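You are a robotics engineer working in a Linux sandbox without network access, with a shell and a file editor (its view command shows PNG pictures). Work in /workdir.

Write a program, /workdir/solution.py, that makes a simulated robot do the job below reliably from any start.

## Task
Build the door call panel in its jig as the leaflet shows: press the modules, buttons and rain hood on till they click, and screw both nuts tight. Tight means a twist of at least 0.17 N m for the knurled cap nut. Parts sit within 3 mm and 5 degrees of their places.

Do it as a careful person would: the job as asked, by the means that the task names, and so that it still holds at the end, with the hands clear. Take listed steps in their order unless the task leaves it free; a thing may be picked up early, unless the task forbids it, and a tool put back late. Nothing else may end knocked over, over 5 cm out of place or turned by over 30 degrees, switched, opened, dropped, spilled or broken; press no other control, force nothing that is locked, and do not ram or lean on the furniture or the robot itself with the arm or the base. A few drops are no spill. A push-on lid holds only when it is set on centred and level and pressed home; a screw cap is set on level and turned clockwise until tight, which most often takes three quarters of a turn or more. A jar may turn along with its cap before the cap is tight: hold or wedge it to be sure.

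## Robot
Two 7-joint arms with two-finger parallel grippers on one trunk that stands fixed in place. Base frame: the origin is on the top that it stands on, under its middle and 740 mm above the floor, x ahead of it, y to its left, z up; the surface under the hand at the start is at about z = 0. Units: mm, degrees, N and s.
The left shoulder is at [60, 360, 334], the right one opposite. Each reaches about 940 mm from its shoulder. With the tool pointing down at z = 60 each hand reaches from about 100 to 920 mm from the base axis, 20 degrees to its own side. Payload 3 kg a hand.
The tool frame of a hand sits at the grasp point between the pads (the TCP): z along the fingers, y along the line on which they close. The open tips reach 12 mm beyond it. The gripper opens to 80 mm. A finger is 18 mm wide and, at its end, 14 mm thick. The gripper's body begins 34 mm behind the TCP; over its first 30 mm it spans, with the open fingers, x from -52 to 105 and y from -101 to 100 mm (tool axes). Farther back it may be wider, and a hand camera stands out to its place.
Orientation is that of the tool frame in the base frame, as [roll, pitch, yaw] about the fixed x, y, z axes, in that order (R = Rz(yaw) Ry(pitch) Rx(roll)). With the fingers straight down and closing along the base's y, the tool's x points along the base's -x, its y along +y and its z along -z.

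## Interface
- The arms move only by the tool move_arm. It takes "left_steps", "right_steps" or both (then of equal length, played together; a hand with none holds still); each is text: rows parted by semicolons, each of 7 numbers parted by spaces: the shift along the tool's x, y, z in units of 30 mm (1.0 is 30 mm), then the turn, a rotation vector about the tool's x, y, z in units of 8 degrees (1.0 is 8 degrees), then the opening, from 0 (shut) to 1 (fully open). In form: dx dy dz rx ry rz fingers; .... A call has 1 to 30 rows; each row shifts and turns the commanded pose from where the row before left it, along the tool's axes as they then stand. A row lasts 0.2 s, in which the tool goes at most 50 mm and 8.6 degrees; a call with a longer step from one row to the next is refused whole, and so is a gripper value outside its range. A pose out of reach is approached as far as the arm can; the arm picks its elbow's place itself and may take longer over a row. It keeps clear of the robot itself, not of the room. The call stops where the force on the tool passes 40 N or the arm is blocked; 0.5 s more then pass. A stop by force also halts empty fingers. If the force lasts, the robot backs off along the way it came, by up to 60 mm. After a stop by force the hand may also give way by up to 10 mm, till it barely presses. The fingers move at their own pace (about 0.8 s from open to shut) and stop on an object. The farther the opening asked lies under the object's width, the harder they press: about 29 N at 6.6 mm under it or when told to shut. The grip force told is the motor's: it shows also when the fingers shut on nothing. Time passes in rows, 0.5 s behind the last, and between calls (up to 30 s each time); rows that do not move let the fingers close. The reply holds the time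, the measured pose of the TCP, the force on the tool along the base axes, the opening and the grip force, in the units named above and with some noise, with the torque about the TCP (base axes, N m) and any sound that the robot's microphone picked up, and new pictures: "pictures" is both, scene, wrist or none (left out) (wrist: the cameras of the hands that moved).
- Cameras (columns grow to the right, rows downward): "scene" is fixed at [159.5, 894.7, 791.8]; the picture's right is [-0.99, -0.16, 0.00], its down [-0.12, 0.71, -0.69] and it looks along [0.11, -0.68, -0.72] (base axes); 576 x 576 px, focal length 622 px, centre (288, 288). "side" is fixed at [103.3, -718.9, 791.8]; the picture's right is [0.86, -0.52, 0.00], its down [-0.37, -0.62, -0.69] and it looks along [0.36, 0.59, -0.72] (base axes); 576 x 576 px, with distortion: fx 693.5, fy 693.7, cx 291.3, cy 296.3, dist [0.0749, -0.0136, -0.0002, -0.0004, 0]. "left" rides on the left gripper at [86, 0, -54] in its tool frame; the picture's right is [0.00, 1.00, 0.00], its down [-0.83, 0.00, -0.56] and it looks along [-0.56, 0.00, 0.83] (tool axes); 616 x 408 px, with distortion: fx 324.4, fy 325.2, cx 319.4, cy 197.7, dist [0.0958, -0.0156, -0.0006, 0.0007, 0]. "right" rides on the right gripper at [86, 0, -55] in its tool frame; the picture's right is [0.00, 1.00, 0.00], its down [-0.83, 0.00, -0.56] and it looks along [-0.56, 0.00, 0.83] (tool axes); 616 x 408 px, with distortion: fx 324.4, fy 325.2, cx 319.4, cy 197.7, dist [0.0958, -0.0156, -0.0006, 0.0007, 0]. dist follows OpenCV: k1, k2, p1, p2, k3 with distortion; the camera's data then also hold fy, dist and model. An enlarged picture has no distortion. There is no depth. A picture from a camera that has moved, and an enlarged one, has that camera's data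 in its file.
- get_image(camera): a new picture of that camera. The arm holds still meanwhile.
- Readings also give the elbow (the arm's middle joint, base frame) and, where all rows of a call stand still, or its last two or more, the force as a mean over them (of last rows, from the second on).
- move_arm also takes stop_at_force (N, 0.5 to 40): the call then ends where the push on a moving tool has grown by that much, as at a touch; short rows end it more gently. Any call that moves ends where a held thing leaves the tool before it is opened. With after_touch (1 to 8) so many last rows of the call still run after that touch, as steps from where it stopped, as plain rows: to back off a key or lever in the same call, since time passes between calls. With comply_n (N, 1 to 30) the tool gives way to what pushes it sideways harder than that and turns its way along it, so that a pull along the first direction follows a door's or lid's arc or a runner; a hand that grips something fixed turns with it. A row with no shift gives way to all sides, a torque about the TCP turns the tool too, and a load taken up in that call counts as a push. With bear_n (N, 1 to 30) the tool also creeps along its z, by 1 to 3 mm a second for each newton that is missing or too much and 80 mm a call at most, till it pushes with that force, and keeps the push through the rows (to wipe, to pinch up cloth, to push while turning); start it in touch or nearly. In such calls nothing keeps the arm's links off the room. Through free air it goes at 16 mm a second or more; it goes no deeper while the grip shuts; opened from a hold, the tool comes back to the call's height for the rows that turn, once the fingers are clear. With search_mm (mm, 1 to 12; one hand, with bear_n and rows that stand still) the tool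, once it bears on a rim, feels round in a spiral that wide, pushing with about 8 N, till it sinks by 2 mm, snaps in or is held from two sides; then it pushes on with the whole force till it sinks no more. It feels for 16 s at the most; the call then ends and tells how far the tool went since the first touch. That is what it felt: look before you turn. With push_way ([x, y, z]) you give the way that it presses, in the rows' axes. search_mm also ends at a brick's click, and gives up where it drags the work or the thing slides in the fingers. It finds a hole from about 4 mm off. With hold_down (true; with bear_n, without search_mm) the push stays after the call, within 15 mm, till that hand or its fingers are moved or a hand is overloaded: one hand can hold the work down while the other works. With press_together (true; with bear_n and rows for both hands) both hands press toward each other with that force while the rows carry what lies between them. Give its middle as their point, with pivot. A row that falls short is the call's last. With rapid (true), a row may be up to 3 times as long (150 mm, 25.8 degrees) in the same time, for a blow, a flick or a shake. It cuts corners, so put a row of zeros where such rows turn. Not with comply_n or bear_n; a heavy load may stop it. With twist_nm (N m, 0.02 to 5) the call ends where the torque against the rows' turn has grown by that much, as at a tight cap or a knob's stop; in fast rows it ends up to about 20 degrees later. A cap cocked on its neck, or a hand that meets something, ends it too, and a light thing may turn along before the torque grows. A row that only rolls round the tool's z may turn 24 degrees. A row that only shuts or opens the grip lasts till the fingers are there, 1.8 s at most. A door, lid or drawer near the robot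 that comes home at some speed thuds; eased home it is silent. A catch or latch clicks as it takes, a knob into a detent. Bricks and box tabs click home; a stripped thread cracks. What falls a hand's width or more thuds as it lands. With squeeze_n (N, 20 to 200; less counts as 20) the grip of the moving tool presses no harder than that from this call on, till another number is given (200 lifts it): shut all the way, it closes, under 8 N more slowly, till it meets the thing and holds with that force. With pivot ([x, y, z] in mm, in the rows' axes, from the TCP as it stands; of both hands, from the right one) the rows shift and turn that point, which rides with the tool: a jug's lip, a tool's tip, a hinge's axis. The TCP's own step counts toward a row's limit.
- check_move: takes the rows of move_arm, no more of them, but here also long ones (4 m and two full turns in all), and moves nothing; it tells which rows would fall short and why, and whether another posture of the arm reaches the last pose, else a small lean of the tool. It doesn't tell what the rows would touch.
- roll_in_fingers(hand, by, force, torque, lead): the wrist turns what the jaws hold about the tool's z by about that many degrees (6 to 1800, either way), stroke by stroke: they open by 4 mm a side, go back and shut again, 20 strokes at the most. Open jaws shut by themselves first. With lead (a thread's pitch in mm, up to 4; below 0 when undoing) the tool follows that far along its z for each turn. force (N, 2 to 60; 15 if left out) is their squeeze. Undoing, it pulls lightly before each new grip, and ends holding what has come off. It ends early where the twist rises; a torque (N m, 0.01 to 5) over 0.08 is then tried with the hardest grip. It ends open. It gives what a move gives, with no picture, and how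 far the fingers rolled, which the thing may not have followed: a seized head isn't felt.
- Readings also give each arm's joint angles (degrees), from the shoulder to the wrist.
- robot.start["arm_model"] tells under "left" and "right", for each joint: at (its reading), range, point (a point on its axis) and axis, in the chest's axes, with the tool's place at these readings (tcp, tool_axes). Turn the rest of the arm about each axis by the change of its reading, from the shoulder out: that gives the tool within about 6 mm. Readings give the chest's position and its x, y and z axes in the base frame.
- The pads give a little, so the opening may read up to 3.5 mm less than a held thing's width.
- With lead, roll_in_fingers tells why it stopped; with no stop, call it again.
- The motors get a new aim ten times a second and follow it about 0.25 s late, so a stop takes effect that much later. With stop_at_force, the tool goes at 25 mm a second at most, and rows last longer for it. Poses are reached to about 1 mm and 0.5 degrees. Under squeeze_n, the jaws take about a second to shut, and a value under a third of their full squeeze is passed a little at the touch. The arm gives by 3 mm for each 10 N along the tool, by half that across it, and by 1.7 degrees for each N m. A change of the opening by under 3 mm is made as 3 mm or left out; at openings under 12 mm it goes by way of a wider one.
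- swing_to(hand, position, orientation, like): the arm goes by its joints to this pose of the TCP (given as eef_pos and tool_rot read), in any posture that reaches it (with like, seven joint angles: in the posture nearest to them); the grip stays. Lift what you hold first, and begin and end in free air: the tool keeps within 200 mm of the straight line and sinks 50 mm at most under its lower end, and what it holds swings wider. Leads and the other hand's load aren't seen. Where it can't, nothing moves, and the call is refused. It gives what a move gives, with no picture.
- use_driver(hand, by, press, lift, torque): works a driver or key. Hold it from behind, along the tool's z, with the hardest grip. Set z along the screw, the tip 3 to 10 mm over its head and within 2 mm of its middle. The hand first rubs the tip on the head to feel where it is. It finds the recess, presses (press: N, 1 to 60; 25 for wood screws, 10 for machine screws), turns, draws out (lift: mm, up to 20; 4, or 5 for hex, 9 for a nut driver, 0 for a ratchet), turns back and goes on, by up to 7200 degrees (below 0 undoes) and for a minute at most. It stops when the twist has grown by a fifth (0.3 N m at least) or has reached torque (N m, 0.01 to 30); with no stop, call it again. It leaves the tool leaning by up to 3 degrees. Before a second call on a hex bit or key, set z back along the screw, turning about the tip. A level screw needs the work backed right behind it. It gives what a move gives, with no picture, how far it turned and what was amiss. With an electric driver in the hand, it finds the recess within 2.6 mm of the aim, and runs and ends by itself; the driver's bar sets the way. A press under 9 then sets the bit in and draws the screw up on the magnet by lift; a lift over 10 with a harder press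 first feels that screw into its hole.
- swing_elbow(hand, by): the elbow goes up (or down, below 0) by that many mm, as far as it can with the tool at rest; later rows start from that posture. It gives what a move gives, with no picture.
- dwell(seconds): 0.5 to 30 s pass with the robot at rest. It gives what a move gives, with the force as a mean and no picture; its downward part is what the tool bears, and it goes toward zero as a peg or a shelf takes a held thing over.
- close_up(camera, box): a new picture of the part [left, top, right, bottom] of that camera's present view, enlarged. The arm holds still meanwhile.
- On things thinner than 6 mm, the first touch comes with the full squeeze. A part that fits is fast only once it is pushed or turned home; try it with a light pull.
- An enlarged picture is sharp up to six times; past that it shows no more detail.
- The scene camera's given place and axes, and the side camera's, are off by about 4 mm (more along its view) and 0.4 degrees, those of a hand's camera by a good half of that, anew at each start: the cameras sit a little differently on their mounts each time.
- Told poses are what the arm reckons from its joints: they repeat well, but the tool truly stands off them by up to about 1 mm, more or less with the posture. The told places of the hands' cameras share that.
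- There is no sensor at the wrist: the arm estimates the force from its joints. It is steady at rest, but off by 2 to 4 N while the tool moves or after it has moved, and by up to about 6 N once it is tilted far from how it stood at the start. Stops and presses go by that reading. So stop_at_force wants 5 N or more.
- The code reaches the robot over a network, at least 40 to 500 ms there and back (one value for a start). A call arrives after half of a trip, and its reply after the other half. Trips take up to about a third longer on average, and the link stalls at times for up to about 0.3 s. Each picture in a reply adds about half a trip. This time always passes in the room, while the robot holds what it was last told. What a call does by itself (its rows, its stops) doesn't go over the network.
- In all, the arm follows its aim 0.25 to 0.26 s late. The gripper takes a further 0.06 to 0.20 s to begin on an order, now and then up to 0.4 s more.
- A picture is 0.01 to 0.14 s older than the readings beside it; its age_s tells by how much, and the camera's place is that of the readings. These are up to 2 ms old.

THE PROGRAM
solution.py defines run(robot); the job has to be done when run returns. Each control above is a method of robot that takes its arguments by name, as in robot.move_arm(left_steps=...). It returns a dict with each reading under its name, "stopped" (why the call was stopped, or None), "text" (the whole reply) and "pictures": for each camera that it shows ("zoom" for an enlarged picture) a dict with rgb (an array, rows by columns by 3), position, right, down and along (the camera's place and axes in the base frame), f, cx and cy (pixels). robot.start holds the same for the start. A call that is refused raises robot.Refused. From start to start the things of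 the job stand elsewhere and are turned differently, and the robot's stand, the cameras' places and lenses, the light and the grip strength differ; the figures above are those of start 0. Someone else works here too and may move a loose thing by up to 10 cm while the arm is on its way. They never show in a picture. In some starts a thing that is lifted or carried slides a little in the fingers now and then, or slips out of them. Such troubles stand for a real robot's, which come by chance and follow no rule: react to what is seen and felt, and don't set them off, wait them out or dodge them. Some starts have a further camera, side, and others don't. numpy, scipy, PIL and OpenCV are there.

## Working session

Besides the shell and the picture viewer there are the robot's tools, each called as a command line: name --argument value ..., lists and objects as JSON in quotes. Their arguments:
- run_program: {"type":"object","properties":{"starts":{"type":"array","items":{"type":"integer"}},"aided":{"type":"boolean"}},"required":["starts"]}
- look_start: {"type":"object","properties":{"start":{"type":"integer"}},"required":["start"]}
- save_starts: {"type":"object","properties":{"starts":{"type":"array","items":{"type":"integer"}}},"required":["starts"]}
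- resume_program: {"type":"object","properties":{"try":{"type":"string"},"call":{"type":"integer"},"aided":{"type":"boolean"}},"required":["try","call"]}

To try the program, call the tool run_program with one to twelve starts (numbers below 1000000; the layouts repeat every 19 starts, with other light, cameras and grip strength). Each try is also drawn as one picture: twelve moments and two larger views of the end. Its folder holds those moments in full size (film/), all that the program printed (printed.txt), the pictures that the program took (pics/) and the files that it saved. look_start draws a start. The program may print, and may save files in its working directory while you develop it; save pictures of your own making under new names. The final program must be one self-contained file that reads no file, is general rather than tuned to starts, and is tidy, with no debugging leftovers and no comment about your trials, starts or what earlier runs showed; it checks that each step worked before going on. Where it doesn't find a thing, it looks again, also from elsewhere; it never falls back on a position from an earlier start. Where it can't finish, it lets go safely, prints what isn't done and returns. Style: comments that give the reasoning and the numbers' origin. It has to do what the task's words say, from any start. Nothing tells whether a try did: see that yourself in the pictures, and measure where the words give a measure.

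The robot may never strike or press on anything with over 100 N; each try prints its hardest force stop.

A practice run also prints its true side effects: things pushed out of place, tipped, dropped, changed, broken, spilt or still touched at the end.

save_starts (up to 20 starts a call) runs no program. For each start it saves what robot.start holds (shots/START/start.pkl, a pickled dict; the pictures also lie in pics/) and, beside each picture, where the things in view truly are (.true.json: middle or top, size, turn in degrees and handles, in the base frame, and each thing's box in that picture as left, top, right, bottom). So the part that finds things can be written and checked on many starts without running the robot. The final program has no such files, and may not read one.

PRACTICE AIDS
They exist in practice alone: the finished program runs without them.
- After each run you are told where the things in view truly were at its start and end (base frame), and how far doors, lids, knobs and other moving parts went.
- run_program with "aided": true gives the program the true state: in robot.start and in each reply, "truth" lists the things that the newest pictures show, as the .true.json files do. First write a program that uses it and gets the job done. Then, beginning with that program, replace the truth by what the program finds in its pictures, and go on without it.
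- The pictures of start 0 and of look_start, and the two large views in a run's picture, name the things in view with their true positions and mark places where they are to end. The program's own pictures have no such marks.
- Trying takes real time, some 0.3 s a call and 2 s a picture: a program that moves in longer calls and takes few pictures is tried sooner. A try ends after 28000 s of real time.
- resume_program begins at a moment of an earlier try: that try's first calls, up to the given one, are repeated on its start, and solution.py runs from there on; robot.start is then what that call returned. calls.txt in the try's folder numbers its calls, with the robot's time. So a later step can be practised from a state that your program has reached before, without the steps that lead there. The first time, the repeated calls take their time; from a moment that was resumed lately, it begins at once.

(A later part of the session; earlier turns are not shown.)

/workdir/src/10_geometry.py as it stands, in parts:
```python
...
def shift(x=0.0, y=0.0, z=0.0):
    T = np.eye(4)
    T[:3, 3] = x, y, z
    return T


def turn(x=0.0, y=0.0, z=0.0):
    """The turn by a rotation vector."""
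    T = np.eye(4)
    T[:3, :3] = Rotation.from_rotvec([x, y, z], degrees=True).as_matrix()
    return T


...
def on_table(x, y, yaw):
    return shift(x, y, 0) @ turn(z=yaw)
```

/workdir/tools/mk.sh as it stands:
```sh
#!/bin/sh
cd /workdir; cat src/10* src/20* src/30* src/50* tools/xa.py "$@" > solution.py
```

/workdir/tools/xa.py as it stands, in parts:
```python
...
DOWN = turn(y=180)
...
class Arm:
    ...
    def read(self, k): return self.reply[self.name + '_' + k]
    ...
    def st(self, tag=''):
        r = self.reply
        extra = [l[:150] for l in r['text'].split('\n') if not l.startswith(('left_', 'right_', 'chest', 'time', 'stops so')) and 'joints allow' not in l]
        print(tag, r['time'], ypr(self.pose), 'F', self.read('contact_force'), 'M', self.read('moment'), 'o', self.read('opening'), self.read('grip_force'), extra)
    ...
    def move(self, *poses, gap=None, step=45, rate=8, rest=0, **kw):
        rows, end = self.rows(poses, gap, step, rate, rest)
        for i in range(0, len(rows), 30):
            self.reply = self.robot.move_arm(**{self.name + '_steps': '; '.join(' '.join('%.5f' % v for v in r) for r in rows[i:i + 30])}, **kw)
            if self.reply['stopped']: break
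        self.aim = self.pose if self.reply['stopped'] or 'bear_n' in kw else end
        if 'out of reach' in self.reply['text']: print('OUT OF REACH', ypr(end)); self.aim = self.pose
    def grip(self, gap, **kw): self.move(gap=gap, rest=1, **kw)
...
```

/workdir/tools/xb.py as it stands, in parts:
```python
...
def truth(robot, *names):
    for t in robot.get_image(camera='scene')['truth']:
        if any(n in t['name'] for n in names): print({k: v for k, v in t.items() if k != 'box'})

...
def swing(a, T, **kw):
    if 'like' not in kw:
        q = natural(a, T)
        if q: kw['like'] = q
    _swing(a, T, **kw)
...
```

```bash
cd /workdir && sed -e "s/'name': 'knurled cap nut', //; s/'size': [^]]*\], //" runs/017_start18/printed.txt | cut -c1-200
```

```text
OUT OF REACH [256.0, -79.7, 142.6, 179.7, -0.1, -90.2]
[55.4, -12.3, -0.3, 166.7, -0.6, 25.7, -64.3]
shut 667.2 [255.5, -80.6, 62.8, 180.0, -0.2, -60.1] F [1.4, -0.4, -1.1] M [0.18, -0.05, 0.26] o 22.9 37.7 []
turn 669.6 [255.1, -80.8, 62.7, -180.0, -0.2, -90.1] F [0.8, -1.3, -1.4] M [0.17, 0.05, 0.21] o 22.9 38.1 []
turn 671.9 [254.8, -80.7, 62.5, 180.0, -0.2, -119.9] F [-0.6, -0.2, -1.3] M [0.12, -0.13, 0.11] o 22.9 38.5 []
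turn 674.2 [255.3, -80.4, 62.4, -180.0, -0.2, -149.9] F [0.5, 0.5, -2.3] M [0.09, 0.12, 0.0] o 22.9 38.0 []
turn 676.9 [255.1, -80.0, 62.5, 180.0, -0.2, 179.9] F [0.1, 3.2, -1.3] M [0.1, -0.09, 0.24] o 22.7 38.2 []
{'centre': [256.0, -80.0, 54.0], 'yaw': -122.0, 'tilt': 0, 'foot_top_z': [48.0, 61.0]}
{'centre': [359.0, -431.0, 7.0], 'yaw': 85.0, 'tilt': 0, 'foot_top_z': [0.0, 13.0]}
[79.4, 7.3, -19.6, 164.9, 17.2, 8.7, 42.9]
shut 684.1 [255.3, -80.3, 62.3, 179.8, 0.0, -60.0] F [0.1, -0.4, -1.5] M [0.24, -0.07, 0.04] o 22.6 38.4 []
turn 686.4 [255.0, -80.4, 62.2, 179.9, 0.0, -90.1] F [-0.7, -0.4, -1.5] M [0.14, -0.14, 0.07] o 22.6 38.1 []
turn 688.8 [254.8, -80.4, 62.1, 179.9, 0.0, -119.9] F [1.4, -0.7, 0.1] M [0.16, 0.06, 0.17] o 22.6 38.5 []
turn 691.1 [254.9, -80.2, 62.0, 180.0, 0.0, -150.1] F [1.7, 3.0, -1.1] M [0.13, 0.13, 0.08] o 22.6 38.1 []
turn 693.4 [254.8, -80.0, 62.0, -180.0, 0.1, -180.0] F [0.9, 3.2, -1.1] M [0.11, -0.1, 0.08] o 22.6 38.1 []
{'centre': [256.0, -80.0, 54.0], 'yaw': 117.0, 'tilt': 0, 'foot_top_z': [47.0, 60.0]}
{'centre': [359.0, -431.0, 7.0], 'yaw': 85.0, 'tilt': 0, 'foot_top_z': [0.0, 13.0]}
[78.0, 7.4, -18.5, 165.0, 15.9, 8.3, 44.0]
shut 699.9 [255.0, -80.5, 61.9, -179.9, -0.1, -60.0] F [1.0, 0.0, -2.3] M [0.11, 0.06, 0.07] o 22.1 37.8 []
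turn 703.0 [254.8, -80.5, 62.0, -179.9, -0.2, -89.8] F [-0.2, 0.3, -0.5] M [0.02, -0.11, 0.03] o 22.1 38.4 []
turn 705.3 [254.5, -80.1, 62.6, -179.9, 0.1, -120.1] F [-0.6, 3.1, -0.5] M [0.15, 0.05, 0.08] o 22.1 37.7 []
turn 707.8 [255.0, -80.0, 62.4, -180.0, 0.0, -150.2] F [0.0, 3.5, -1.2] M [0.1, -0.11, 0.09] o 22.1 37.8 []
turn 710.2 [254.8, -79.7, 62.3, -179.8, 0.3, -179.8] F [0.0, 3.1, -2.1] M [0.17, 0.0, 0.15] o 22.1 37.6 []
{'centre': [256.0, -79.0, 54.0], 'yaw': -2.0, 'tilt': 0, 'foot_top_z': [48.0, 61.0]}
{'centre': [359.0, -431.0, 7.0], 'yaw': 85.0, 'tilt': 0, 'foot_top_z': [0.0, 13.0]}
[76.3, 7.1, -17.5, 165.1, 12.4, 8.3, 46.4]
shut 717.7 [255.2, -80.3, 62.3, 179.9, 0.0, -60.0] F [1.3, -0.2, -2.4] M [0.15, 0.08, 0.08] o 22.9 38.4 []
turn 720.0 [254.9, -80.4, 62.2, 179.9, 0.0, -90.2] F [0.2, -0.3, -1.0] M [0.18, -0.01, 0.11] o 22.9 37.8 []
turn 722.3 [255.3, -80.3, 62.1, -180.0, 0.0, -120.1] F [-1.8, -1.2, 1.7] M [0.15, -0.02, 0.11] o 22.9 38.1 []
turn 724.7 [255.1, -80.2, 62.0, -180.0, 0.0, -150.1] F [0.4, 0.0, -0.9] M [0.12, -0.04, 0.06] o 22.9 38.2 []
turn 727.0 [255.1, -79.9, 61.9, 180.0, 0.0, 180.0] F [-1.4, 3.2, -1.4] M [0.07, 0.04, 0.05] o 22.9 38.0 []
{'centre': [256.0, -80.0, 53.0], 'yaw': -122.0, 'tilt': 0, 'foot_top_z': [47.0, 60.0]}
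{'centre': [359.0, -431.0, 7.0], 'yaw': 85.0, 'tilt': 0, 'foot_top_z': [0.0, 13.0]}
[74.7, 7.2, -15.8, 165.1, 13.4, 8.2, 45.6]
shut 733.8 [255.2, -80.6, 62.2, -179.9, -0.1, -60.2] F [0.9, 0.7, -1.7] M [0.1, -0.15, 0.17] o 22.7 37.7 []
turn 736.1 [254.8, -80.8, 62.1, -179.9, -0.2, -90.0] F [-0.4, -1.7, -2.0] M [0.21, -0.11, 0.12] o 22.7 37.9 []
turn 738.5 [255.2, -80.7, 62.0, -179.9, 0.2, -119.8] F [-0.2, -0.3, -1.5] M [0.16, -0.02, 0.03] o 22.7 38.6 []
turn 740.8 [255.0, -80.3, 61.9, 180.0, -0.1, -150.2] F [0.5, 0.0, -1.9] M [-0.02, -0.17, 0.11] o 22.7 38.0 []
turn 743.1 [254.8, -79.7, 61.8, 180.0, -0.1, 179.9] F [0.7, 3.5, -1.5] M [0.21, -0.01, -0.02] o 22.7 38.2 []
{'centre': [256.0, -80.0, 53.0], 'yaw': 117.0, 'tilt': 0, 'foot_top_z': [46.0, 59.0]}
{'centre': [359.0, -431.0, 7.0], 'yaw': 85.0, 'tilt': 0, 'foot_top_z': [0.0, 13.0]}
[73.8, 7.2, -15.1, 165.1, 13.2, 8.3, 45.9]
shut 749.9 [255.2, -80.1, 62.1, -179.9, -0.3, -59.9] F [2.0, -0.3, -1.6] M [0.23, -0.12, 0.06] o 22.2 38.6 []
turn 752.2 [254.8, -80.5, 62.1, -179.9, 0.1, -90.1] F [0.5, 0.0, -2.8] M [-0.08, 0.04, 0.06] o 22.2 37.6 []
turn 754.5 [255.3, -80.4, 62.0, -179.8, 0.1, -119.9] F [0.9, 0.0, -1.7] M [0.09, -0.04, 0.09] o 22.2 38.4 []
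turn 756.9 [254.9, -80.2, 61.9, -179.8, 0.1, -150.1] F [0.0, -0.4, -1.4] M [0.18, -0.05, 0.04] o 22.2 37.9 []
turn 759.2 [255.2, -79.8, 61.9, -179.8, 0.3, -179.8] F [-1.3, 3.0, -1.3] M [0.14, -0.13, 0.25] o 22.2 37.9 []
{'centre': [256.0, -80.0, 53.0], 'yaw': -1.0, 'tilt': 0, 'foot_top_z': [46.0, 59.0]}
{'centre': [359.0, -431.0, 7.0], 'yaw': 85.0, 'tilt': 0, 'foot_top_z': [0.0, 13.0]}
[74.3, 7.2, -15.7, 165.2, 11.8, 8.1, 46.9]
shut 765.7 [255.4, -80.6, 62.7, 179.9, 0.1, -59.9] F [0.4, 0.0, -1.6] M [0.02, 0.03, 0.04] o 22.7 37.9 []
turn 768.8 [254.8, -80.4, 62.7, 179.9, 0.0, -86.7] F [0.2, -1.2, -1.5] M [0.2, -0.1, 0.13] o 22.2 38.3 ['stopped in row 8 (right hand): the torque grew by the amount asked; the commanded pose is now t
{'centre': [255.0, -79.0, 52.0], 'yaw': -13.0, 'tilt': 0, 'foot_top_z': [46.0, 59.0]}
{'centre': [359.0, -431.0, 7.0], 'yaw': 85.0, 'tilt': 0, 'foot_top_z': [0.0, 13.0]}
[51.4, 6.5, 3.1, 165.5, -2.2, 8.0, -36.6]
creep 770.5 [254.8, -80.3, 62.7, -180.0, 0.0, -88.0] F [0.6, -1.0, -2.2] M [0.23, 0.01, 0.59] o 22.2 37.6 []
{'centre': [255.0, -79.0, 52.0], 'yaw': -13.0, 'tilt': 0, 'foot_top_z': [46.0, 59.0]}
{'centre': [359.0, -431.0, 7.0], 'yaw': 85.0, 'tilt': 0, 'foot_top_z': [0.0, 13.0]}
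creep 772.2 [254.8, -80.3, 62.7, -180.0, 0.0, -90.1] F [1.4, -1.3, -2.0] M [0.2, -0.07, 0.61] o 22.2 38.3 []
creep 773.5 [254.7, -80.1, 62.7, -180.0, 0.0, -92.2] F [0.2, -0.2, -1.5] M [0.23, -0.05, 0.33] o 22.4 37.9 []
{'centre': [255.0, -79.0, 52.0], 'yaw': -14.0, 'tilt': 0, 'foot_top_z': [46.0, 59.0]}
{'centre': [359.0, -431.0, 7.0], 'yaw': 85.0, 'tilt': 0, 'foot_top_z': [0.0, 13.0]}
creep 775.2 [254.7, -80.1, 62.7, -180.0, 0.0, -94.5] F [0.7, -0.5, -2.1] M [0.14, 0.0, 0.47] o 22.6 38.0 []
creep 776.5 [254.6, -80.0, 62.7, -180.0, 0.0, -96.4] F [1.2, -0.5, -2.2] M [0.02, -0.13, 0.3] o 22.7 38.0 []
{'centre': [255.0, -79.0, 52.0], 'yaw': -14.0, 'tilt': 0, 'foot_top_z': [46.0, 59.0]}
{'centre': [359.0, -431.0, 7.0], 'yaw': 85.0, 'tilt': 0, 'foot_top_z': [0.0, 13.0]}
creep 778.2 [254.6, -80.0, 62.7, 180.0, 0.0, -98.3] F [1.1, 0.0, -2.4] M [0.21, 0.04, 0.35] o 22.7 37.8 []
creep 779.5 [254.6, -80.0, 62.7, 180.0, 0.0, -100.3] F [0.9, -0.5, -1.6] M [0.21, 0.04, 0.33] o 22.9 38.0 []
{'centre': [255.0, -79.0, 52.0], 'yaw': -15.0, 'tilt': 0, 'foot_top_z': [46.0, 59.0]}
{'centre': [359.0, -431.0, 7.0], 'yaw': 85.0, 'tilt': 0, 'foot_top_z': [0.0, 13.0]}
creep 781.2 [254.6, -80.0, 62.6, -180.0, 0.0, -102.4] F [2.1, -0.7, -2.4] M [0.2, 0.03, 0.26] o 22.9 38.3 []
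creep 782.5 [254.6, -80.0, 62.6, -180.0, 0.0, -104.6] F [1.2, -1.2, -2.2] M [0.23, -0.05, 0.33] o 22.9 37.9 []
{'centre': [255.0, -79.0, 52.0], 'yaw': -15.0, 'tilt': 0, 'foot_top_z': [46.0, 59.0]}
{'centre': [359.0, -431.0, 7.0], 'yaw': 85.0, 'tilt': 0, 'foot_top_z': [0.0, 13.0]}
creep 784.2 [254.6, -80.0, 62.6, -180.0, 0.0, -106.6] F [2.0, -0.8, -2.2] M [0.06, -0.01, 0.28] o 22.9 37.8 []
creep 785.5 [254.6, -79.9, 62.6, -180.0, 0.0, -108.7] F [2.2, -0.8, -2.5] M [0.15, 0.0, 0.3] o 22.9 37.9 []
{'centre': [255.0, -79.0, 52.0], 'yaw': -15.0, 'tilt': 0, 'foot_top_z': [46.0, 59.0]}
{'centre': [359.0, -431.0, 7.0], 'yaw': 85.0, 'tilt': 0, 'foot_top_z': [0.0, 13.0]}
creep 787.2 [254.6, -79.8, 62.6, -180.0, 0.0, -110.6] F [1.5, -0.4, -1.8] M [0.15, 0.06, 0.14] o 22.7 37.6 []
creep 788.5 [254.5, -79.9, 62.6, -180.0, 0.0, -112.6] F [1.5, -0.7, -1.4] M [0.21, 0.05, 0.23] o 22.7 38.2 []
{'centre': [255.0, -79.0, 52.0], 'yaw': -15.0, 'tilt': 0, 'foot_top_z': [46.0, 59.0]}
{'centre': [359.0, -431.0, 7.0], 'yaw': 85.0, 'tilt': 0, 'foot_top_z': [0.0, 13.0]}
creep 790.1 [254.5, -79.9, 62.6, 180.0, 0.0, -114.9] F [1.4, -0.4, -1.8] M [0.19, 0.07, 0.04] o 22.6 37.8 []
creep 791.5 [254.5, -79.9, 62.6, -180.0, 0.0, -117.1] F [1.1, -0.6, -1.5] M [0.06, 0.11, -0.01] o 22.4 37.6 []
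{'centre': [255.0, -79.0, 52.0], 'yaw': -15.0, 'tilt': 0, 'foot_top_z': [46.0, 59.0]}
{'centre': [359.0, -431.0, 7.0], 'yaw': 85.0, 'tilt': 0, 'foot_top_z': [0.0, 13.0]}
{'name': 'panel backplate', 'centre': [256.0, 50.0, 31.0], 'yaw': -90.0, 'tilt': 0, 'foot_top_z': [10.0, 53.0]}
{'centre': [255.0, -79.0, 52.0], 'yaw': -15.0, 'tilt': 0, 'foot_top_z': [46.0, 59.0]}
{'centre': [359.0, -431.0, 7.0], 'yaw': 85.0, 'tilt': 0, 'foot_top_z': [0.0, 13.0]}
```

```bash
cd /workdir && tail -3 runs/017_start18/calls.txt; cat > tools/x8.py <<'E'

def run(robot):
    L, R = Arm(robot, 'left'), Arm(robot, 'right')
    R.grip(34)
    R.move(R.aim @ turn(z=-60))
    R.grip(0, squeeze_n=200); R.st('shut')
    for i in range(10):
        R.move(R.aim @ turn(z=2), rest=2); R.st('creep')
    truth(robot, 'nut')
    R.grip(40)
    R.move(shift(0, 0, 80) @ R.aim, step=10)
    R.swing(shift(400, -600, 400) @ turn(z=-35) @ DOWN); print(R.read('joint angles'))
    H = on_table(69, -212, 42)
    L.reply = R.reply
    L.swing(shift(250, -100, 300) @ turn(z=-70) @ DOWN)
    for name, base in (('back', shift(-26, 0, 36) @ turn(z=90)), ('sides', shift(-10, 0, 34))):
        for flip in (0, 180):
            for lean in (-30, 0, 30):
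                T = H @ base @ turn(y=lean) @ turn(z=flip) @ DOWN
                rows, _ = L.rows([T], step=4000, rate=400)
                t = robot.check_move(left_steps='; '.join(' '.join('%.5f' % v for v in r) for r in rows))['text']
                print(name, flip, lean, t[:260])
E
tools/mk.sh tools/xb.py tools/x8.py
```

```text
440 791.5 s move_arm
441 791.7 s get_image
442 792.0 s get_image
```

resume_program --try "017_start18" --call 440 --aided true

```text
start 18: the program ran to its end; ended at 823 s after 30 calls; force stops 0; side effects: none; picture: runs/018_start18/film.png
truly, at the start (base frame, mm): panel backplate middle [345.0, 41.0, 21.0], turned -96.0 degrees; long bus board middle [322.0, 329.0, 9.0], turned -51.0 degrees; panel fascia middle [456.0, 91.0, 10.0], turned -89.0 degrees; camera module middle [460.0, -260.0, 13.0], turned 108.0 degrees; speaker module middle [363.0, -207.0, 13.0], turned 60.0 degrees; red flat button middle [487.0, -194.0, 9.0], turned -22.0 degrees; yellow flat button middle [432.0, -330.0, 9.0], turned 47.0 degrees; green flat button middle [173.0, -79.0, 9.0], turned 138.0 degrees; blue flat button middle [431.0, -190.0, 9.0], turned 97.0 degrees; reader module middle [489.0, -110.0, 13.0], turned 141.0 degrees; knurled cap nut middle [279.0, -226.0, 7.0], turned -1.0 degrees; knurled cap nut middle [359.0, -431.0, 7.0], turned 85.0 degrees; rain hood middle [70.0, -211.0, 17.0], turned 42.0 degrees; leaflet middle [666.0, 24.0, 133.0], turned -93.0 degrees; sealed screw tub middle [696.0, -450.0, 32.0], turned -86.0 degrees
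truly, at the end (base frame, mm): panel backplate middle [256.0, 49.0, 31.0], turned -90.0 degrees; long bus board middle [256.0, 49.0, 29.0], turned -90.0 degrees; panel fascia middle [256.0, 50.0, 36.0], turned -91.0 degrees; camera module middle [257.0, 147.0, 35.0], turned 90.0 degrees; speaker module middle [256.0, 109.0, 35.0], turned 89.0 degrees; red flat button middle [256.0, 57.0, 35.0], turned 89.0 degrees; yellow flat button middle [256.0, 35.0, 35.0], turned 89.0 degrees; green flat button middle [256.0, 13.0, 35.0], turned 90.0 degrees; blue flat button middle [256.0, -9.0, 35.0], turned 89.0 degrees; reader module middle [255.0, -44.0, 35.0], turned -91.0 degrees; knurled cap nut middle [255.0, -80.0, 52.0], turned -15.0 degrees; knurled cap nut middle [359.0, -431.0, 7.0], turned 85.0 degrees; rain hood middle [70.0, -211.0, 17.0], turned 42.0 degrees
, 23.0, 13.0], 'yaw': -15.0, 'tilt': 0, 'foot_top_z': [46.0, 59.0]}
{'name': 'knurled cap nut', 'centre': [359.0, -431.0, 7.0], 'size': [24.0, 23.0, 13.0], 'yaw': 85.0, 'tilt': 0, 'foot_top_z': [0.0, 13.0]}
[-34.3, -25.6, -0.9, 134.7, -0.3, 70.9, -0.1]
back 0 -30 left hand would fall short: row 1 (row 1: the arm would meet the other arm; short by 135.0 mm and 60.0 degrees; no clear posture reaches the last pose from here)
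back 0 0 left hand would fall short: row 1 (row 1: the arm would meet the other arm; short by 144.0 mm and 64.0 degrees; no clear posture reaches the last pose from here)
back 0 30 left hand would fall short: row 1 (row 1: the arm would meet the other arm; short by 177.0 mm and 79.0 degrees; no clear posture reaches the last pose from here)
back 180 -30 left hand would fall short: row 1 (row 1: the arm would meet the other arm; short by 178.0 mm and 19.0 degrees; no clear posture reaches the last pose from here)
back 180 0 left hand would fall short: row 1 (row 1: the arm would meet the other arm; short by 144.0 mm and 9.0 degrees; no clear posture reaches the last pose from here)
back 180 30 left hand would fall short: row 1 (row 1: the arm would meet the robot's body; short by 58.0 mm and 6.0 degrees; no clear posture reaches the last pose from here)
sides 0 -30 left hand would fall short: row 1 (row 1: the arm would meet the other arm; short by 172.0 mm and 57.0 degrees; no clear posture reaches the last pose from here)
sides 0 0 left hand would fall short: row 1 (row 1: the arm would meet the other arm; short by 122.0 mm and 40.0 degrees; no clear posture reaches the last pose from here)
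sides 0 30 left hand would fall short: row 1 (row 1: the arm would meet the robot's body; short by 41.0 mm and 13.0 degrees; no clear posture reaches the last pose from here; it does with the tool turned by [-28.0, 3.0, 11.0] degrees about the base axes)
sides 180 -30 left hand would fall short: row 1 (row 1: the arm would meet the other arm; short by 204.0 mm and 43.0 degrees; no clear posture reaches the last pose from here)
sides 180 0 left hand would fall short: row 1 (row 1: the arm would meet the other arm; short by 121.0 mm and 24.0 degrees; no clear posture reaches the last pose from here)
sides 180 30 left hand would fall short: row 1 (row 1: the arm would meet the robot's body; short by 13.0 mm and 3.0 degrees; no clear posture reaches the last pose from here; it does with the tool turned by [-19.0, -17.0, 15.0] degrees about the base axes)
```

```bash
cd /workdir && sed -e "s/'name': 'knurled cap nut', //; s/'size': [^]]*\], //" runs/018_start18/printed.txt | cut -c1-300
```

```text
shut 796.0 [255.3, -80.4, 62.4, 180.0, -0.1, -56.8] F [2.9, 0.2, -0.6] M [0.13, 0.15, 0.23] o 22.6 38.2 []
creep 797.3 [255.2, -80.2, 62.3, 180.0, -0.1, -58.2] F [1.1, 0.2, -0.9] M [0.09, 0.1, 0.43] o 22.6 37.8 []
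creep 798.6 [255.2, -80.2, 62.3, 179.9, -0.1, -60.3] F [1.4, -0.7, -1.3] M [0.18, -0.06, 0.43] o 22.7 38.1 []
creep 800.0 [255.1, -80.1, 62.3, 179.9, -0.1, -62.5] F [1.4, -1.3, -0.8] M [0.14, 0.01, 0.34] o 22.9 38.1 []
creep 801.3 [255.1, -80.2, 62.4, 179.9, -0.1, -64.4] F [1.5, -1.5, -0.7] M [0.23, 0.01, 0.33] o 22.9 37.5 []
creep 802.6 [255.0, -80.2, 62.4, 179.9, -0.1, -66.5] F [0.7, -1.4, -1.0] M [0.26, -0.04, 0.29] o 23.0 37.9 []
creep 804.0 [255.0, -80.2, 62.4, 179.9, -0.1, -68.6] F [1.1, -1.6, -1.2] M [0.19, -0.01, 0.34] o 23.0 37.7 []
creep 805.3 [255.0, -80.2, 62.3, 179.9, -0.1, -70.4] F [0.8, -1.1, -1.0] M [0.23, 0.11, 0.22] o 23.0 37.6 []
creep 806.6 [254.9, -80.1, 62.3, 179.9, -0.1, -72.7] F [0.2, -0.6, -1.3] M [0.25, -0.01, 0.1] o 23.0 38.5 []
creep 808.0 [254.9, -80.0, 62.3, 179.9, -0.1, -74.6] F [0.2, -0.1, -1.4] M [0.05, -0.05, 0.14] o 22.9 38.2 []
creep 809.3 [255.0, -80.6, 62.3, 179.9, 0.0, -76.8] F [0.2, -0.4, -1.6] M [0.13, -0.11, 0.17] o 22.7 38.0 []
{'centre': [255.0, -80.0, 52.0], 'yaw': -15.0, 'tilt': 0, 'foot_top_z': [46.0, 59.0]}
{'centre': [359.0, -431.0, 7.0], 'yaw': 85.0, 'tilt': 0, 'foot_top_z': [0.0, 13.0]}
[-34.3, -25.6, -0.9, 134.7, -0.3, 70.9, -0.1]
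back 0 -30 left hand would fall short: row 1 (row 1: the arm would meet the other arm; short by 135.0 mm and 60.0 degrees; no clear posture reaches the last pose from here)
back 0 0 left hand would fall short: row 1 (row 1: the arm would meet the other arm; short by 144.0 mm and 64.0 degrees; no clear posture reaches the last pose from here)
back 0 30 left hand would fall short: row 1 (row 1: the arm would meet the other arm; short by 177.0 mm and 79.0 degrees; no clear posture reaches the last pose from here)
back 180 -30 left hand would fall short: row 1 (row 1: the arm would meet the other arm; short by 178.0 mm and 19.0 degrees; no clear posture reaches the last pose from here)
back 180 0 left hand would fall short: row 1 (row 1: the arm would meet the other arm; short by 144.0 mm and 9.0 degrees; no clear posture reaches the last pose from here)
back 180 30 left hand would fall short: row 1 (row 1: the arm would meet the robot's body; short by 58.0 mm and 6.0 degrees; no clear posture reaches the last pose from here)
sides 0 -30 left hand would fall short: row 1 (row 1: the arm would meet the other arm; short by 172.0 mm and 57.0 degrees; no clear posture reaches the last pose from here)
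sides 0 0 left hand would fall short: row 1 (row 1: the arm would meet the other arm; short by 122.0 mm and 40.0 degrees; no clear posture reaches the last pose from here)
sides 0 30 left hand would fall short: row 1 (row 1: the arm would meet the robot's body; short by 41.0 mm and 13.0 degrees; no clear posture reaches the last pose from here; it does with the tool turned by [-28.0, 3.0, 11.0] degrees about the base axes)
sides 180 -30 left hand would fall short: row 1 (row 1: the arm would meet the other arm; short by 204.0 mm and 43.0 degrees; no clear posture reaches the last pose from here)
sides 180 0 left hand would fall short: row 1 (row 1: the arm would meet the other arm; short by 121.0 mm and 24.0 degrees; no clear posture reaches the last pose from here)
sides 180 30 left hand would fall short: row 1 (row 1: the arm would meet the robot's body; short by 13.0 mm and 3.0 degrees; no clear posture reaches the last pose from here; it does with the tool turned by [-19.0, -17.0, 15.0] degrees about the base axes)
```

```bash
cd /workdir; ls; ls src tools; wc -l src/* tools/*; cat src/10_geometry.py src/20_shapes.py
```

```text
pics
runs
shots
solution.py
src
start0
tools
view
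src:
10_geometry.py
20_shapes.py
30_fit.py
50_chain.py

tools:
b1.py
b2.py
b3.py
b4.py
b5.py
base.py
bundle.py
dev.py
e1.py
e2.py
e3.py
e4.py
e5.py
e6.py
k1.py
kin0.py
layouts.py
ld.py
mk.sh
mont.py
sweep.py
x1.py
x2.py
x3.py
x4.py
x5.py
x6.py
x7.py
x8.py
xa.py
xb.py
   69 src/10_geometry.py
  220 src/20_shapes.py
  129 src/30_fit.py
   50 src/50_chain.py
    8 tools/b1.py
    8 tools/b2.py
    8 tools/b3.py
   15 tools/b4.py
   28 tools/b5.py
   99 tools/base.py
   54 tools/bundle.py
   21 tools/dev.py
   17 tools/e1.py
   27 tools/e2.py
   30 tools/e3.py
   34 tools/e4.py
   48 tools/e5.py
   25 tools/e6.py
   14 tools/k1.py
   29 tools/kin0.py
   13 tools/layouts.py
   11 tools/ld.py
    2 tools/mk.sh
   12 tools/mont.py
   30 tools/sweep.py
   47 tools/x1.py
   33 tools/x2.py
   28 tools/x3.py
   11 tools/x4.py
   16 tools/x5.py
   14 tools/x6.py
   20 tools/x7.py
   22 tools/x8.py
   89 tools/xa.py
   60 tools/xb.py
 1341 total
import itertools
import math

import cv2
import numpy as np
from scipy import ndimage
from scipy.spatial import ConvexHull
from scipy.spatial.transform import Rotation


# ---------------------------------------------------------------------------------------------
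# Poses: 4 x 4 matrices, in mm and degrees
# ---------------------------------------------------------------------------------------------

def shift(x=0.0, y=0.0, z=0.0):
    T = np.eye(4)
    T[:3, 3] = x, y, z
    return T


def turn(x=0.0, y=0.0, z=0.0):
    """The turn by a rotation vector."""
    T = np.eye(4)
    T[:3, :3] = Rotation.from_rotvec([x, y, z], degrees=True).as_matrix()
    return T


def inverse(T):
    U = np.eye(4)
    U[:3, :3] = T[:3, :3].T
    U[:3, 3] = -T[:3, :3].T @ T[:3, 3]
    return U


def apply(T, points):
    return np.asarray(points, float) @ T[:3, :3].T + T[:3, 3]


def rotvec(T):
    return Rotation.from_matrix(T[:3, :3]).as_rotvec(degrees=True)


def nudge(T, step, centre=None):
    """T shifted by step[:3] and turned by step[3:] about a centre, both along the base axes."""
    centre = T[:3, 3] if centre is None else centre
    return shift(*(centre + step[:3])) @ turn(*step[3:]) @ shift(*-centre) @ T


def difference(A, B):
    """The nudge that takes pose A to pose B."""
    return np.r_[B[:3, 3] - A[:3, 3], rotvec(B @ inverse(A))]


def apart(A, B):
    """Distance and angle between two poses."""
    step = difference(A, B)
    return norm(step[:3]), norm(step[3:])


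def norm(v):
    return float(np.linalg.norm(v))


def heading(v):
    return math.degrees(math.atan2(v[1], v[0]))


def on_table(x, y, yaw):
    return shift(x, y, 0) @ turn(z=yaw)


# ---------------------------------------------------------------------------------------------
# Shapes of the things, measured in calibrated close-ups from several sides. x runs along the
# panel from its orange end, z = 0 is each thing's underside.
# ---------------------------------------------------------------------------------------------

def rectangle(x0, x1, y0, y1, z):
    return [(x0, y0, z), (x1, y0, z), (x1, y1, z), (x0, y1, z)]


def circle(x, y, r, z, n=20):
    return [(x + r * math.cos(a), y + r * math.sin(a), z) for a in np.arange(n) * 2 * math.pi / n]


class Shape:
    """Coloured convex solids, and the lines that show on them as edges in a picture."""

    def __init__(self):
        self.solids, self.lines = [], []

    def solid(self, colour, corners):
        self.solids.append((colour, np.array(corners, float)))

    def line(self, *points):
        self.lines += [np.array(pair, float) for pair in zip(points, points[1:])]

    def loop(self, points):
        self.line(*points, points[0])

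    def box(self, colour, x0, x1, y0, y1, z0, z1, chamfer=0.0, edges='top sides'):
        """A box with its top edges chamfered; `edges` names those that show well."""
        (x0, x1), (y0, y1), c = sorted((x0, x1)), sorted((y0, y1)), chamfer
        foot, rim = rectangle(x0, x1, y0, y1, z0), rectangle(x0, x1, y0, y1, z1 - c)
        top = rectangle(x0 + c, x1 - c, y0 + c, y1 - c, z1)
        self.solid(colour, foot + rim + top)
        if 'top' in edges:
            self.loop(rim)
            if c:
                self.loop(top)
        if 'foot' in edges:
            self.loop(foot)
        if 'sides' in edges:
            for pair in zip(foot, rim):
                self.line(*pair)

    def peg(self, colour, x, y, r, z0, z1):
        self.solid(colour, circle(x, y, r, z0, 12) + circle(x, y, r, z1, 12))

    def finish(self, spacing):
        """Sample the lines and the faces, and keep each solid as its planes for ray casting."""
        points, tangents, owners = [], [], []
        for i, (a, b) in enumerate(self.lines):
            n = max(1, round(norm(b - a) / spacing))
            points += list(a + np.outer((np.arange(n) + 0.5) / n, b - a))
            tangents += [(b - a) / norm(b - a)] * n
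            owners += [i] * n
        self.points, self.tangents, self.owners = map(np.array, (points, tangents, owners))
        self.planes = [np.unique(ConvexHull(c).equations.round(6), axis=0) for _, c in self.solids]
        self.corners = np.vstack([c for _, c in self.solids])
        self.low, self.high = self.corners.min(0), self.corners.max(0)
        self.middle = (self.low + self.high) / 2
        return self

    def hides(self, eye, points):
        """Which points a solid covers, seen from the eye (both in the shape's own frame)."""
        hidden = np.zeros(len(points), bool)
        for planes in self.planes:
            # The solids are shrunk a little, so that none hides its own edges.
            height = planes[:, :3] @ eye + planes[:, 3] + 0.08
            rate = (points - eye) @ planes[:, :3].T
            t = -height / np.where(np.abs(rate) < 1e-9, 1e-9, rate)
            enter = np.where(rate < -1e-9, t, 0).max(1)
            hidden |= enter < np.where(rate >= -1e-9, t, 1).min(1).clip(max=1)
        return hidden


# Per module: its place along the panel, its length, its colour, and the length of its header.
MODULES = {
    'camera': (-98.5, 30, 'black', 12),
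    'speaker': (-60.5, 36, 'grey', 16),
    'red': (-8.5, 18, 'red', 20),
    'yellow': (13.5, 18, 'yellow', 20),
    'green': (35.5, 18, 'green', 20),
    'blue': (57.5, 18, 'blue', 20),
    'reader': (92.5, 40, 'white', 22),
}
STUD_X = 129.5
BLOCK_X = -29.5


def jig_shape():
    s = Shape()
    s.box('cream', -170.5, 170.5, -42.3, 42.3, 0, 8, 1.2, edges='')
    for a in (-1, 1):
        s.line((-168, 42.3 * a, 6.8), (168, 42.3 * a, 6.8))
        s.line((170.5 * a, -40, 6.8), (170.5 * a, 40, 6.8))
        profile = [(0, 8), (0, 14), (3, 17), (8, 17), (8, 8)]     # a stop, with its lead-in
        ends = [[((142.8 + d) * a, y, z) for d, z in profile] for y in (-18, 18)]
        s.solid('cream' if a > 0 else 'orange', ends[0] + ends[1])
        s.loop([ends[0][2], ends[0][3], ends[1][3], ends[1][2]])
        if a < 0:
            s.loop(rectangle(-142.8, -150.8, -18, 18, 8))
            s.line(ends[0][1], ends[1][1])
        for b in (-1, 1):
            ends = [[(x * a, (24.8 + d) * b, z) for d, z in profile] for x in (80, 115.2)]
            s.solid('cream', ends[0] + ends[1])
            s.line(ends[0][2], ends[0][3], ends[1][3], ends[1][2])
            s.line(ends[0][1], ends[1][1])
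            s.loop(circle(160.5 * a, 32.3 * b, 4.4, 9, 8))
    s.loop(circle(84.5, 0, 3.8, 12, 12))
    return s.finish(2.0)


def backplate_shape():
    s = Shape()
    s.box('metal', -142, 142, -24, 24, 0, 3, edges='')
    for a in (-1, 1):
        s.box('metal' if a > 0 else 'orange', 121 * a, 142 * a, -24, 24, 3, 15, edges='top')
        profile = [(0, 3), (0, 13.8), (1.2, 15), (3, 15), (3, 3)]     # a wall, with its lead-in
        s.solid('metal', [(x, (21 + d) * a, z) for d, z in profile for x in (-121, 121)])
        s.solid('metal', [((118 + d) * a, y, z) for d, z in profile for y in (-21, 21)])
        s.box('metal', -118, 118, 17 * a, 21 * a, 3, 9, edges='')
        for y, z in ((24, 15), (17, 9), (17, 3)):
            s.line((-118, y * a, z), (118, y * a, z))
        s.peg('metal', STUD_X * a, 0, 3, 15, 42)
        s.loop(circle(STUD_X * a, 0, 2, 43, 8))
    s.loop(rectangle(-119.2, 119.2, -22.2, 22.2, 15))
    s.loop(rectangle(-118, 118, -21, 21, 13.8))
    s.loop(circle(84.5, 0, 6, 3))
    s.line((BLOCK_X - 3, 21, 14), (BLOCK_X - 3, 17.7, 14), (BLOCK_X + 3, 17.7, 14),
           (BLOCK_X + 3, 21, 14))
    return s.finish(2.0)


def board_shape():
    s = Shape()
    s.box('green', -117.5, 117.5, -20.5, 20.5, 0, 1.6, edges='')
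    for z in (0, 1.6):
        s.line((BLOCK_X + 4, 17, z), (BLOCK_X + 4, 20.5, z), (117.5, 20.5, z), (117.5, -20.5, z),
               (-117.5, -20.5, z), (-117.5, 20.5, z), (BLOCK_X - 4, 20.5, z), (BLOCK_X - 4, 17, z))
    s.box('orange', BLOCK_X - 6, BLOCK_X + 6, -14, 14, 1.6, 16.6, edges='top foot sides')
    for x, _, colour, length in MODULES.values():
        s.box(colour, x - 3.5, x + 3.5, -length / 2, length / 2, 1.6, 7.1, 1.5, 'top foot')
    return s.finish(2.0)


def fascia_shape():
    s = Shape()
    bars = [-118]
    for x, length, _, _ in MODULES.values():
        window = [x - length / 2 - 0.75, x + length / 2 + 0.75]
        s.loop(rectangle(*window, -15.75, 15.75, 19.5))
        bars += window
    for x0, x1 in zip(bars[::2], bars[1::2] + [118]):
        s.box('metal', x0, x1, -15.75, 15.75, 17, 19.5, edges='')
    for a in (-1, 1):
        s.box('metal', -142, 142, 21.5 * a, 24 * a, 0, 17, edges='')
        s.box('metal', -118, 118, 15.75 * a, 24 * a, 17, 19.5, edges='')
        s.box('metal', 118 * a, 142 * a, -24, 24, 0, 19.5, edges='top')
        s.line((-118, 24 * a, 19.5), (118, 24 * a, 19.5))
        s.line((-142, 24 * a, 17), (142, 24 * a, 17))
        s.loop(circle(STUD_X * a, 0, 3.4, 19.5, 16))
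    return s.finish(2.0)


def module_shape(name):
    _, length, colour, _ = MODULES[name]
    s, a = Shape(), length / 2
    s.box('black', -a, a, -15, 15, 0, 6, edges='top foot sides')
    s.box('green', -a, a, -15, 15, 6, 7.6, edges='top')
    s.box(colour, -a, a, -15, 15, 7.6, 25, 1.5)
    if name == 'camera':
        for r in (9, 11.5):
            s.loop(circle(0, 0, r, 25.5, 24))
    elif name == 'speaker':
        for i in range(-3, 4):
            half = 10.5 - abs(i)
            s.loop(rectangle(4.2 * i - 0.9, 4.2 * i + 0.9, -half, half, 25))
    elif name == 'reader':
        for r in (3, 4, 6.5, 7.5, 10.2, 11.2):
            s.loop(circle(0, 0, r, 25, 24))
    else:
        s.loop(circle(0, 0, 6.2, 25.3))
        for b in (-1, 1):
            s.loop(rectangle(-5.5, 5.5, 9.5 * b, 11.3 * b, 25))
        s.loop(rectangle(-4.8, 4.8, -11.3, 11.3, 0))
    return s.finish(1.2)


def nut_shape():
    s = Shape()
    s.solid('brass', circle(0, 0, 11.5, 0) + circle(0, 0, 11.5, 11.5) + circle(0, 0, 10, 13))
    for r, z in ((11.6, 0), (11.6, 11.5), (10, 13)):
        s.loop(circle(0, 0, r, z, 30))
    return s.finish(1.2)


def hood_shape():
    s = Shape()
    s.box('black', -27.5, -24.5, -27.5, 27.5, 0, 33, edges='')
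    for z in (0, 33):
        s.line((-24.5, -24.5, z), (-24.5, 24.5, z))
        s.line((-27.5, -27.5, z), (-27.5, 27.5, z))
    for a in (-1, 1):
        profile = [(-27.5, 0), (27.5, 0), (27.5, 18), (2.5, 33), (-27.5, 33)]
        s.solid('black', [(x, y * a, z) for x, z in profile for y in (24.5, 27.5)])
        s.loop([(x, 27.5 * a, z) for x, z in profile])
        s.line(*[(max(x, -24.5), 24.5 * a, z) for x, z in profile])
        s.box('black', -24.5, 25.5, 20.5 * a, 24.5 * a, 9, 12, edges='')
        for z in (9, 12):
            s.line((-24.5, 20.5 * a, z), (25.5, 20.5 * a, z), (25.5, 24.5 * a, z))
        for z in (0, 18):
            s.line((27.5, 24.5 * a, z), (27.5, 27.5 * a, z))
    return s.finish(1.5)


SHAPES = {'jig': jig_shape(), 'backplate': backplate_shape(), 'board': board_shape(),
          'fascia': fascia_shape(), 'nut': nut_shape(), 'hood': hood_shape(),
          **{name: module_shape(name) for name in MODULES}}
```

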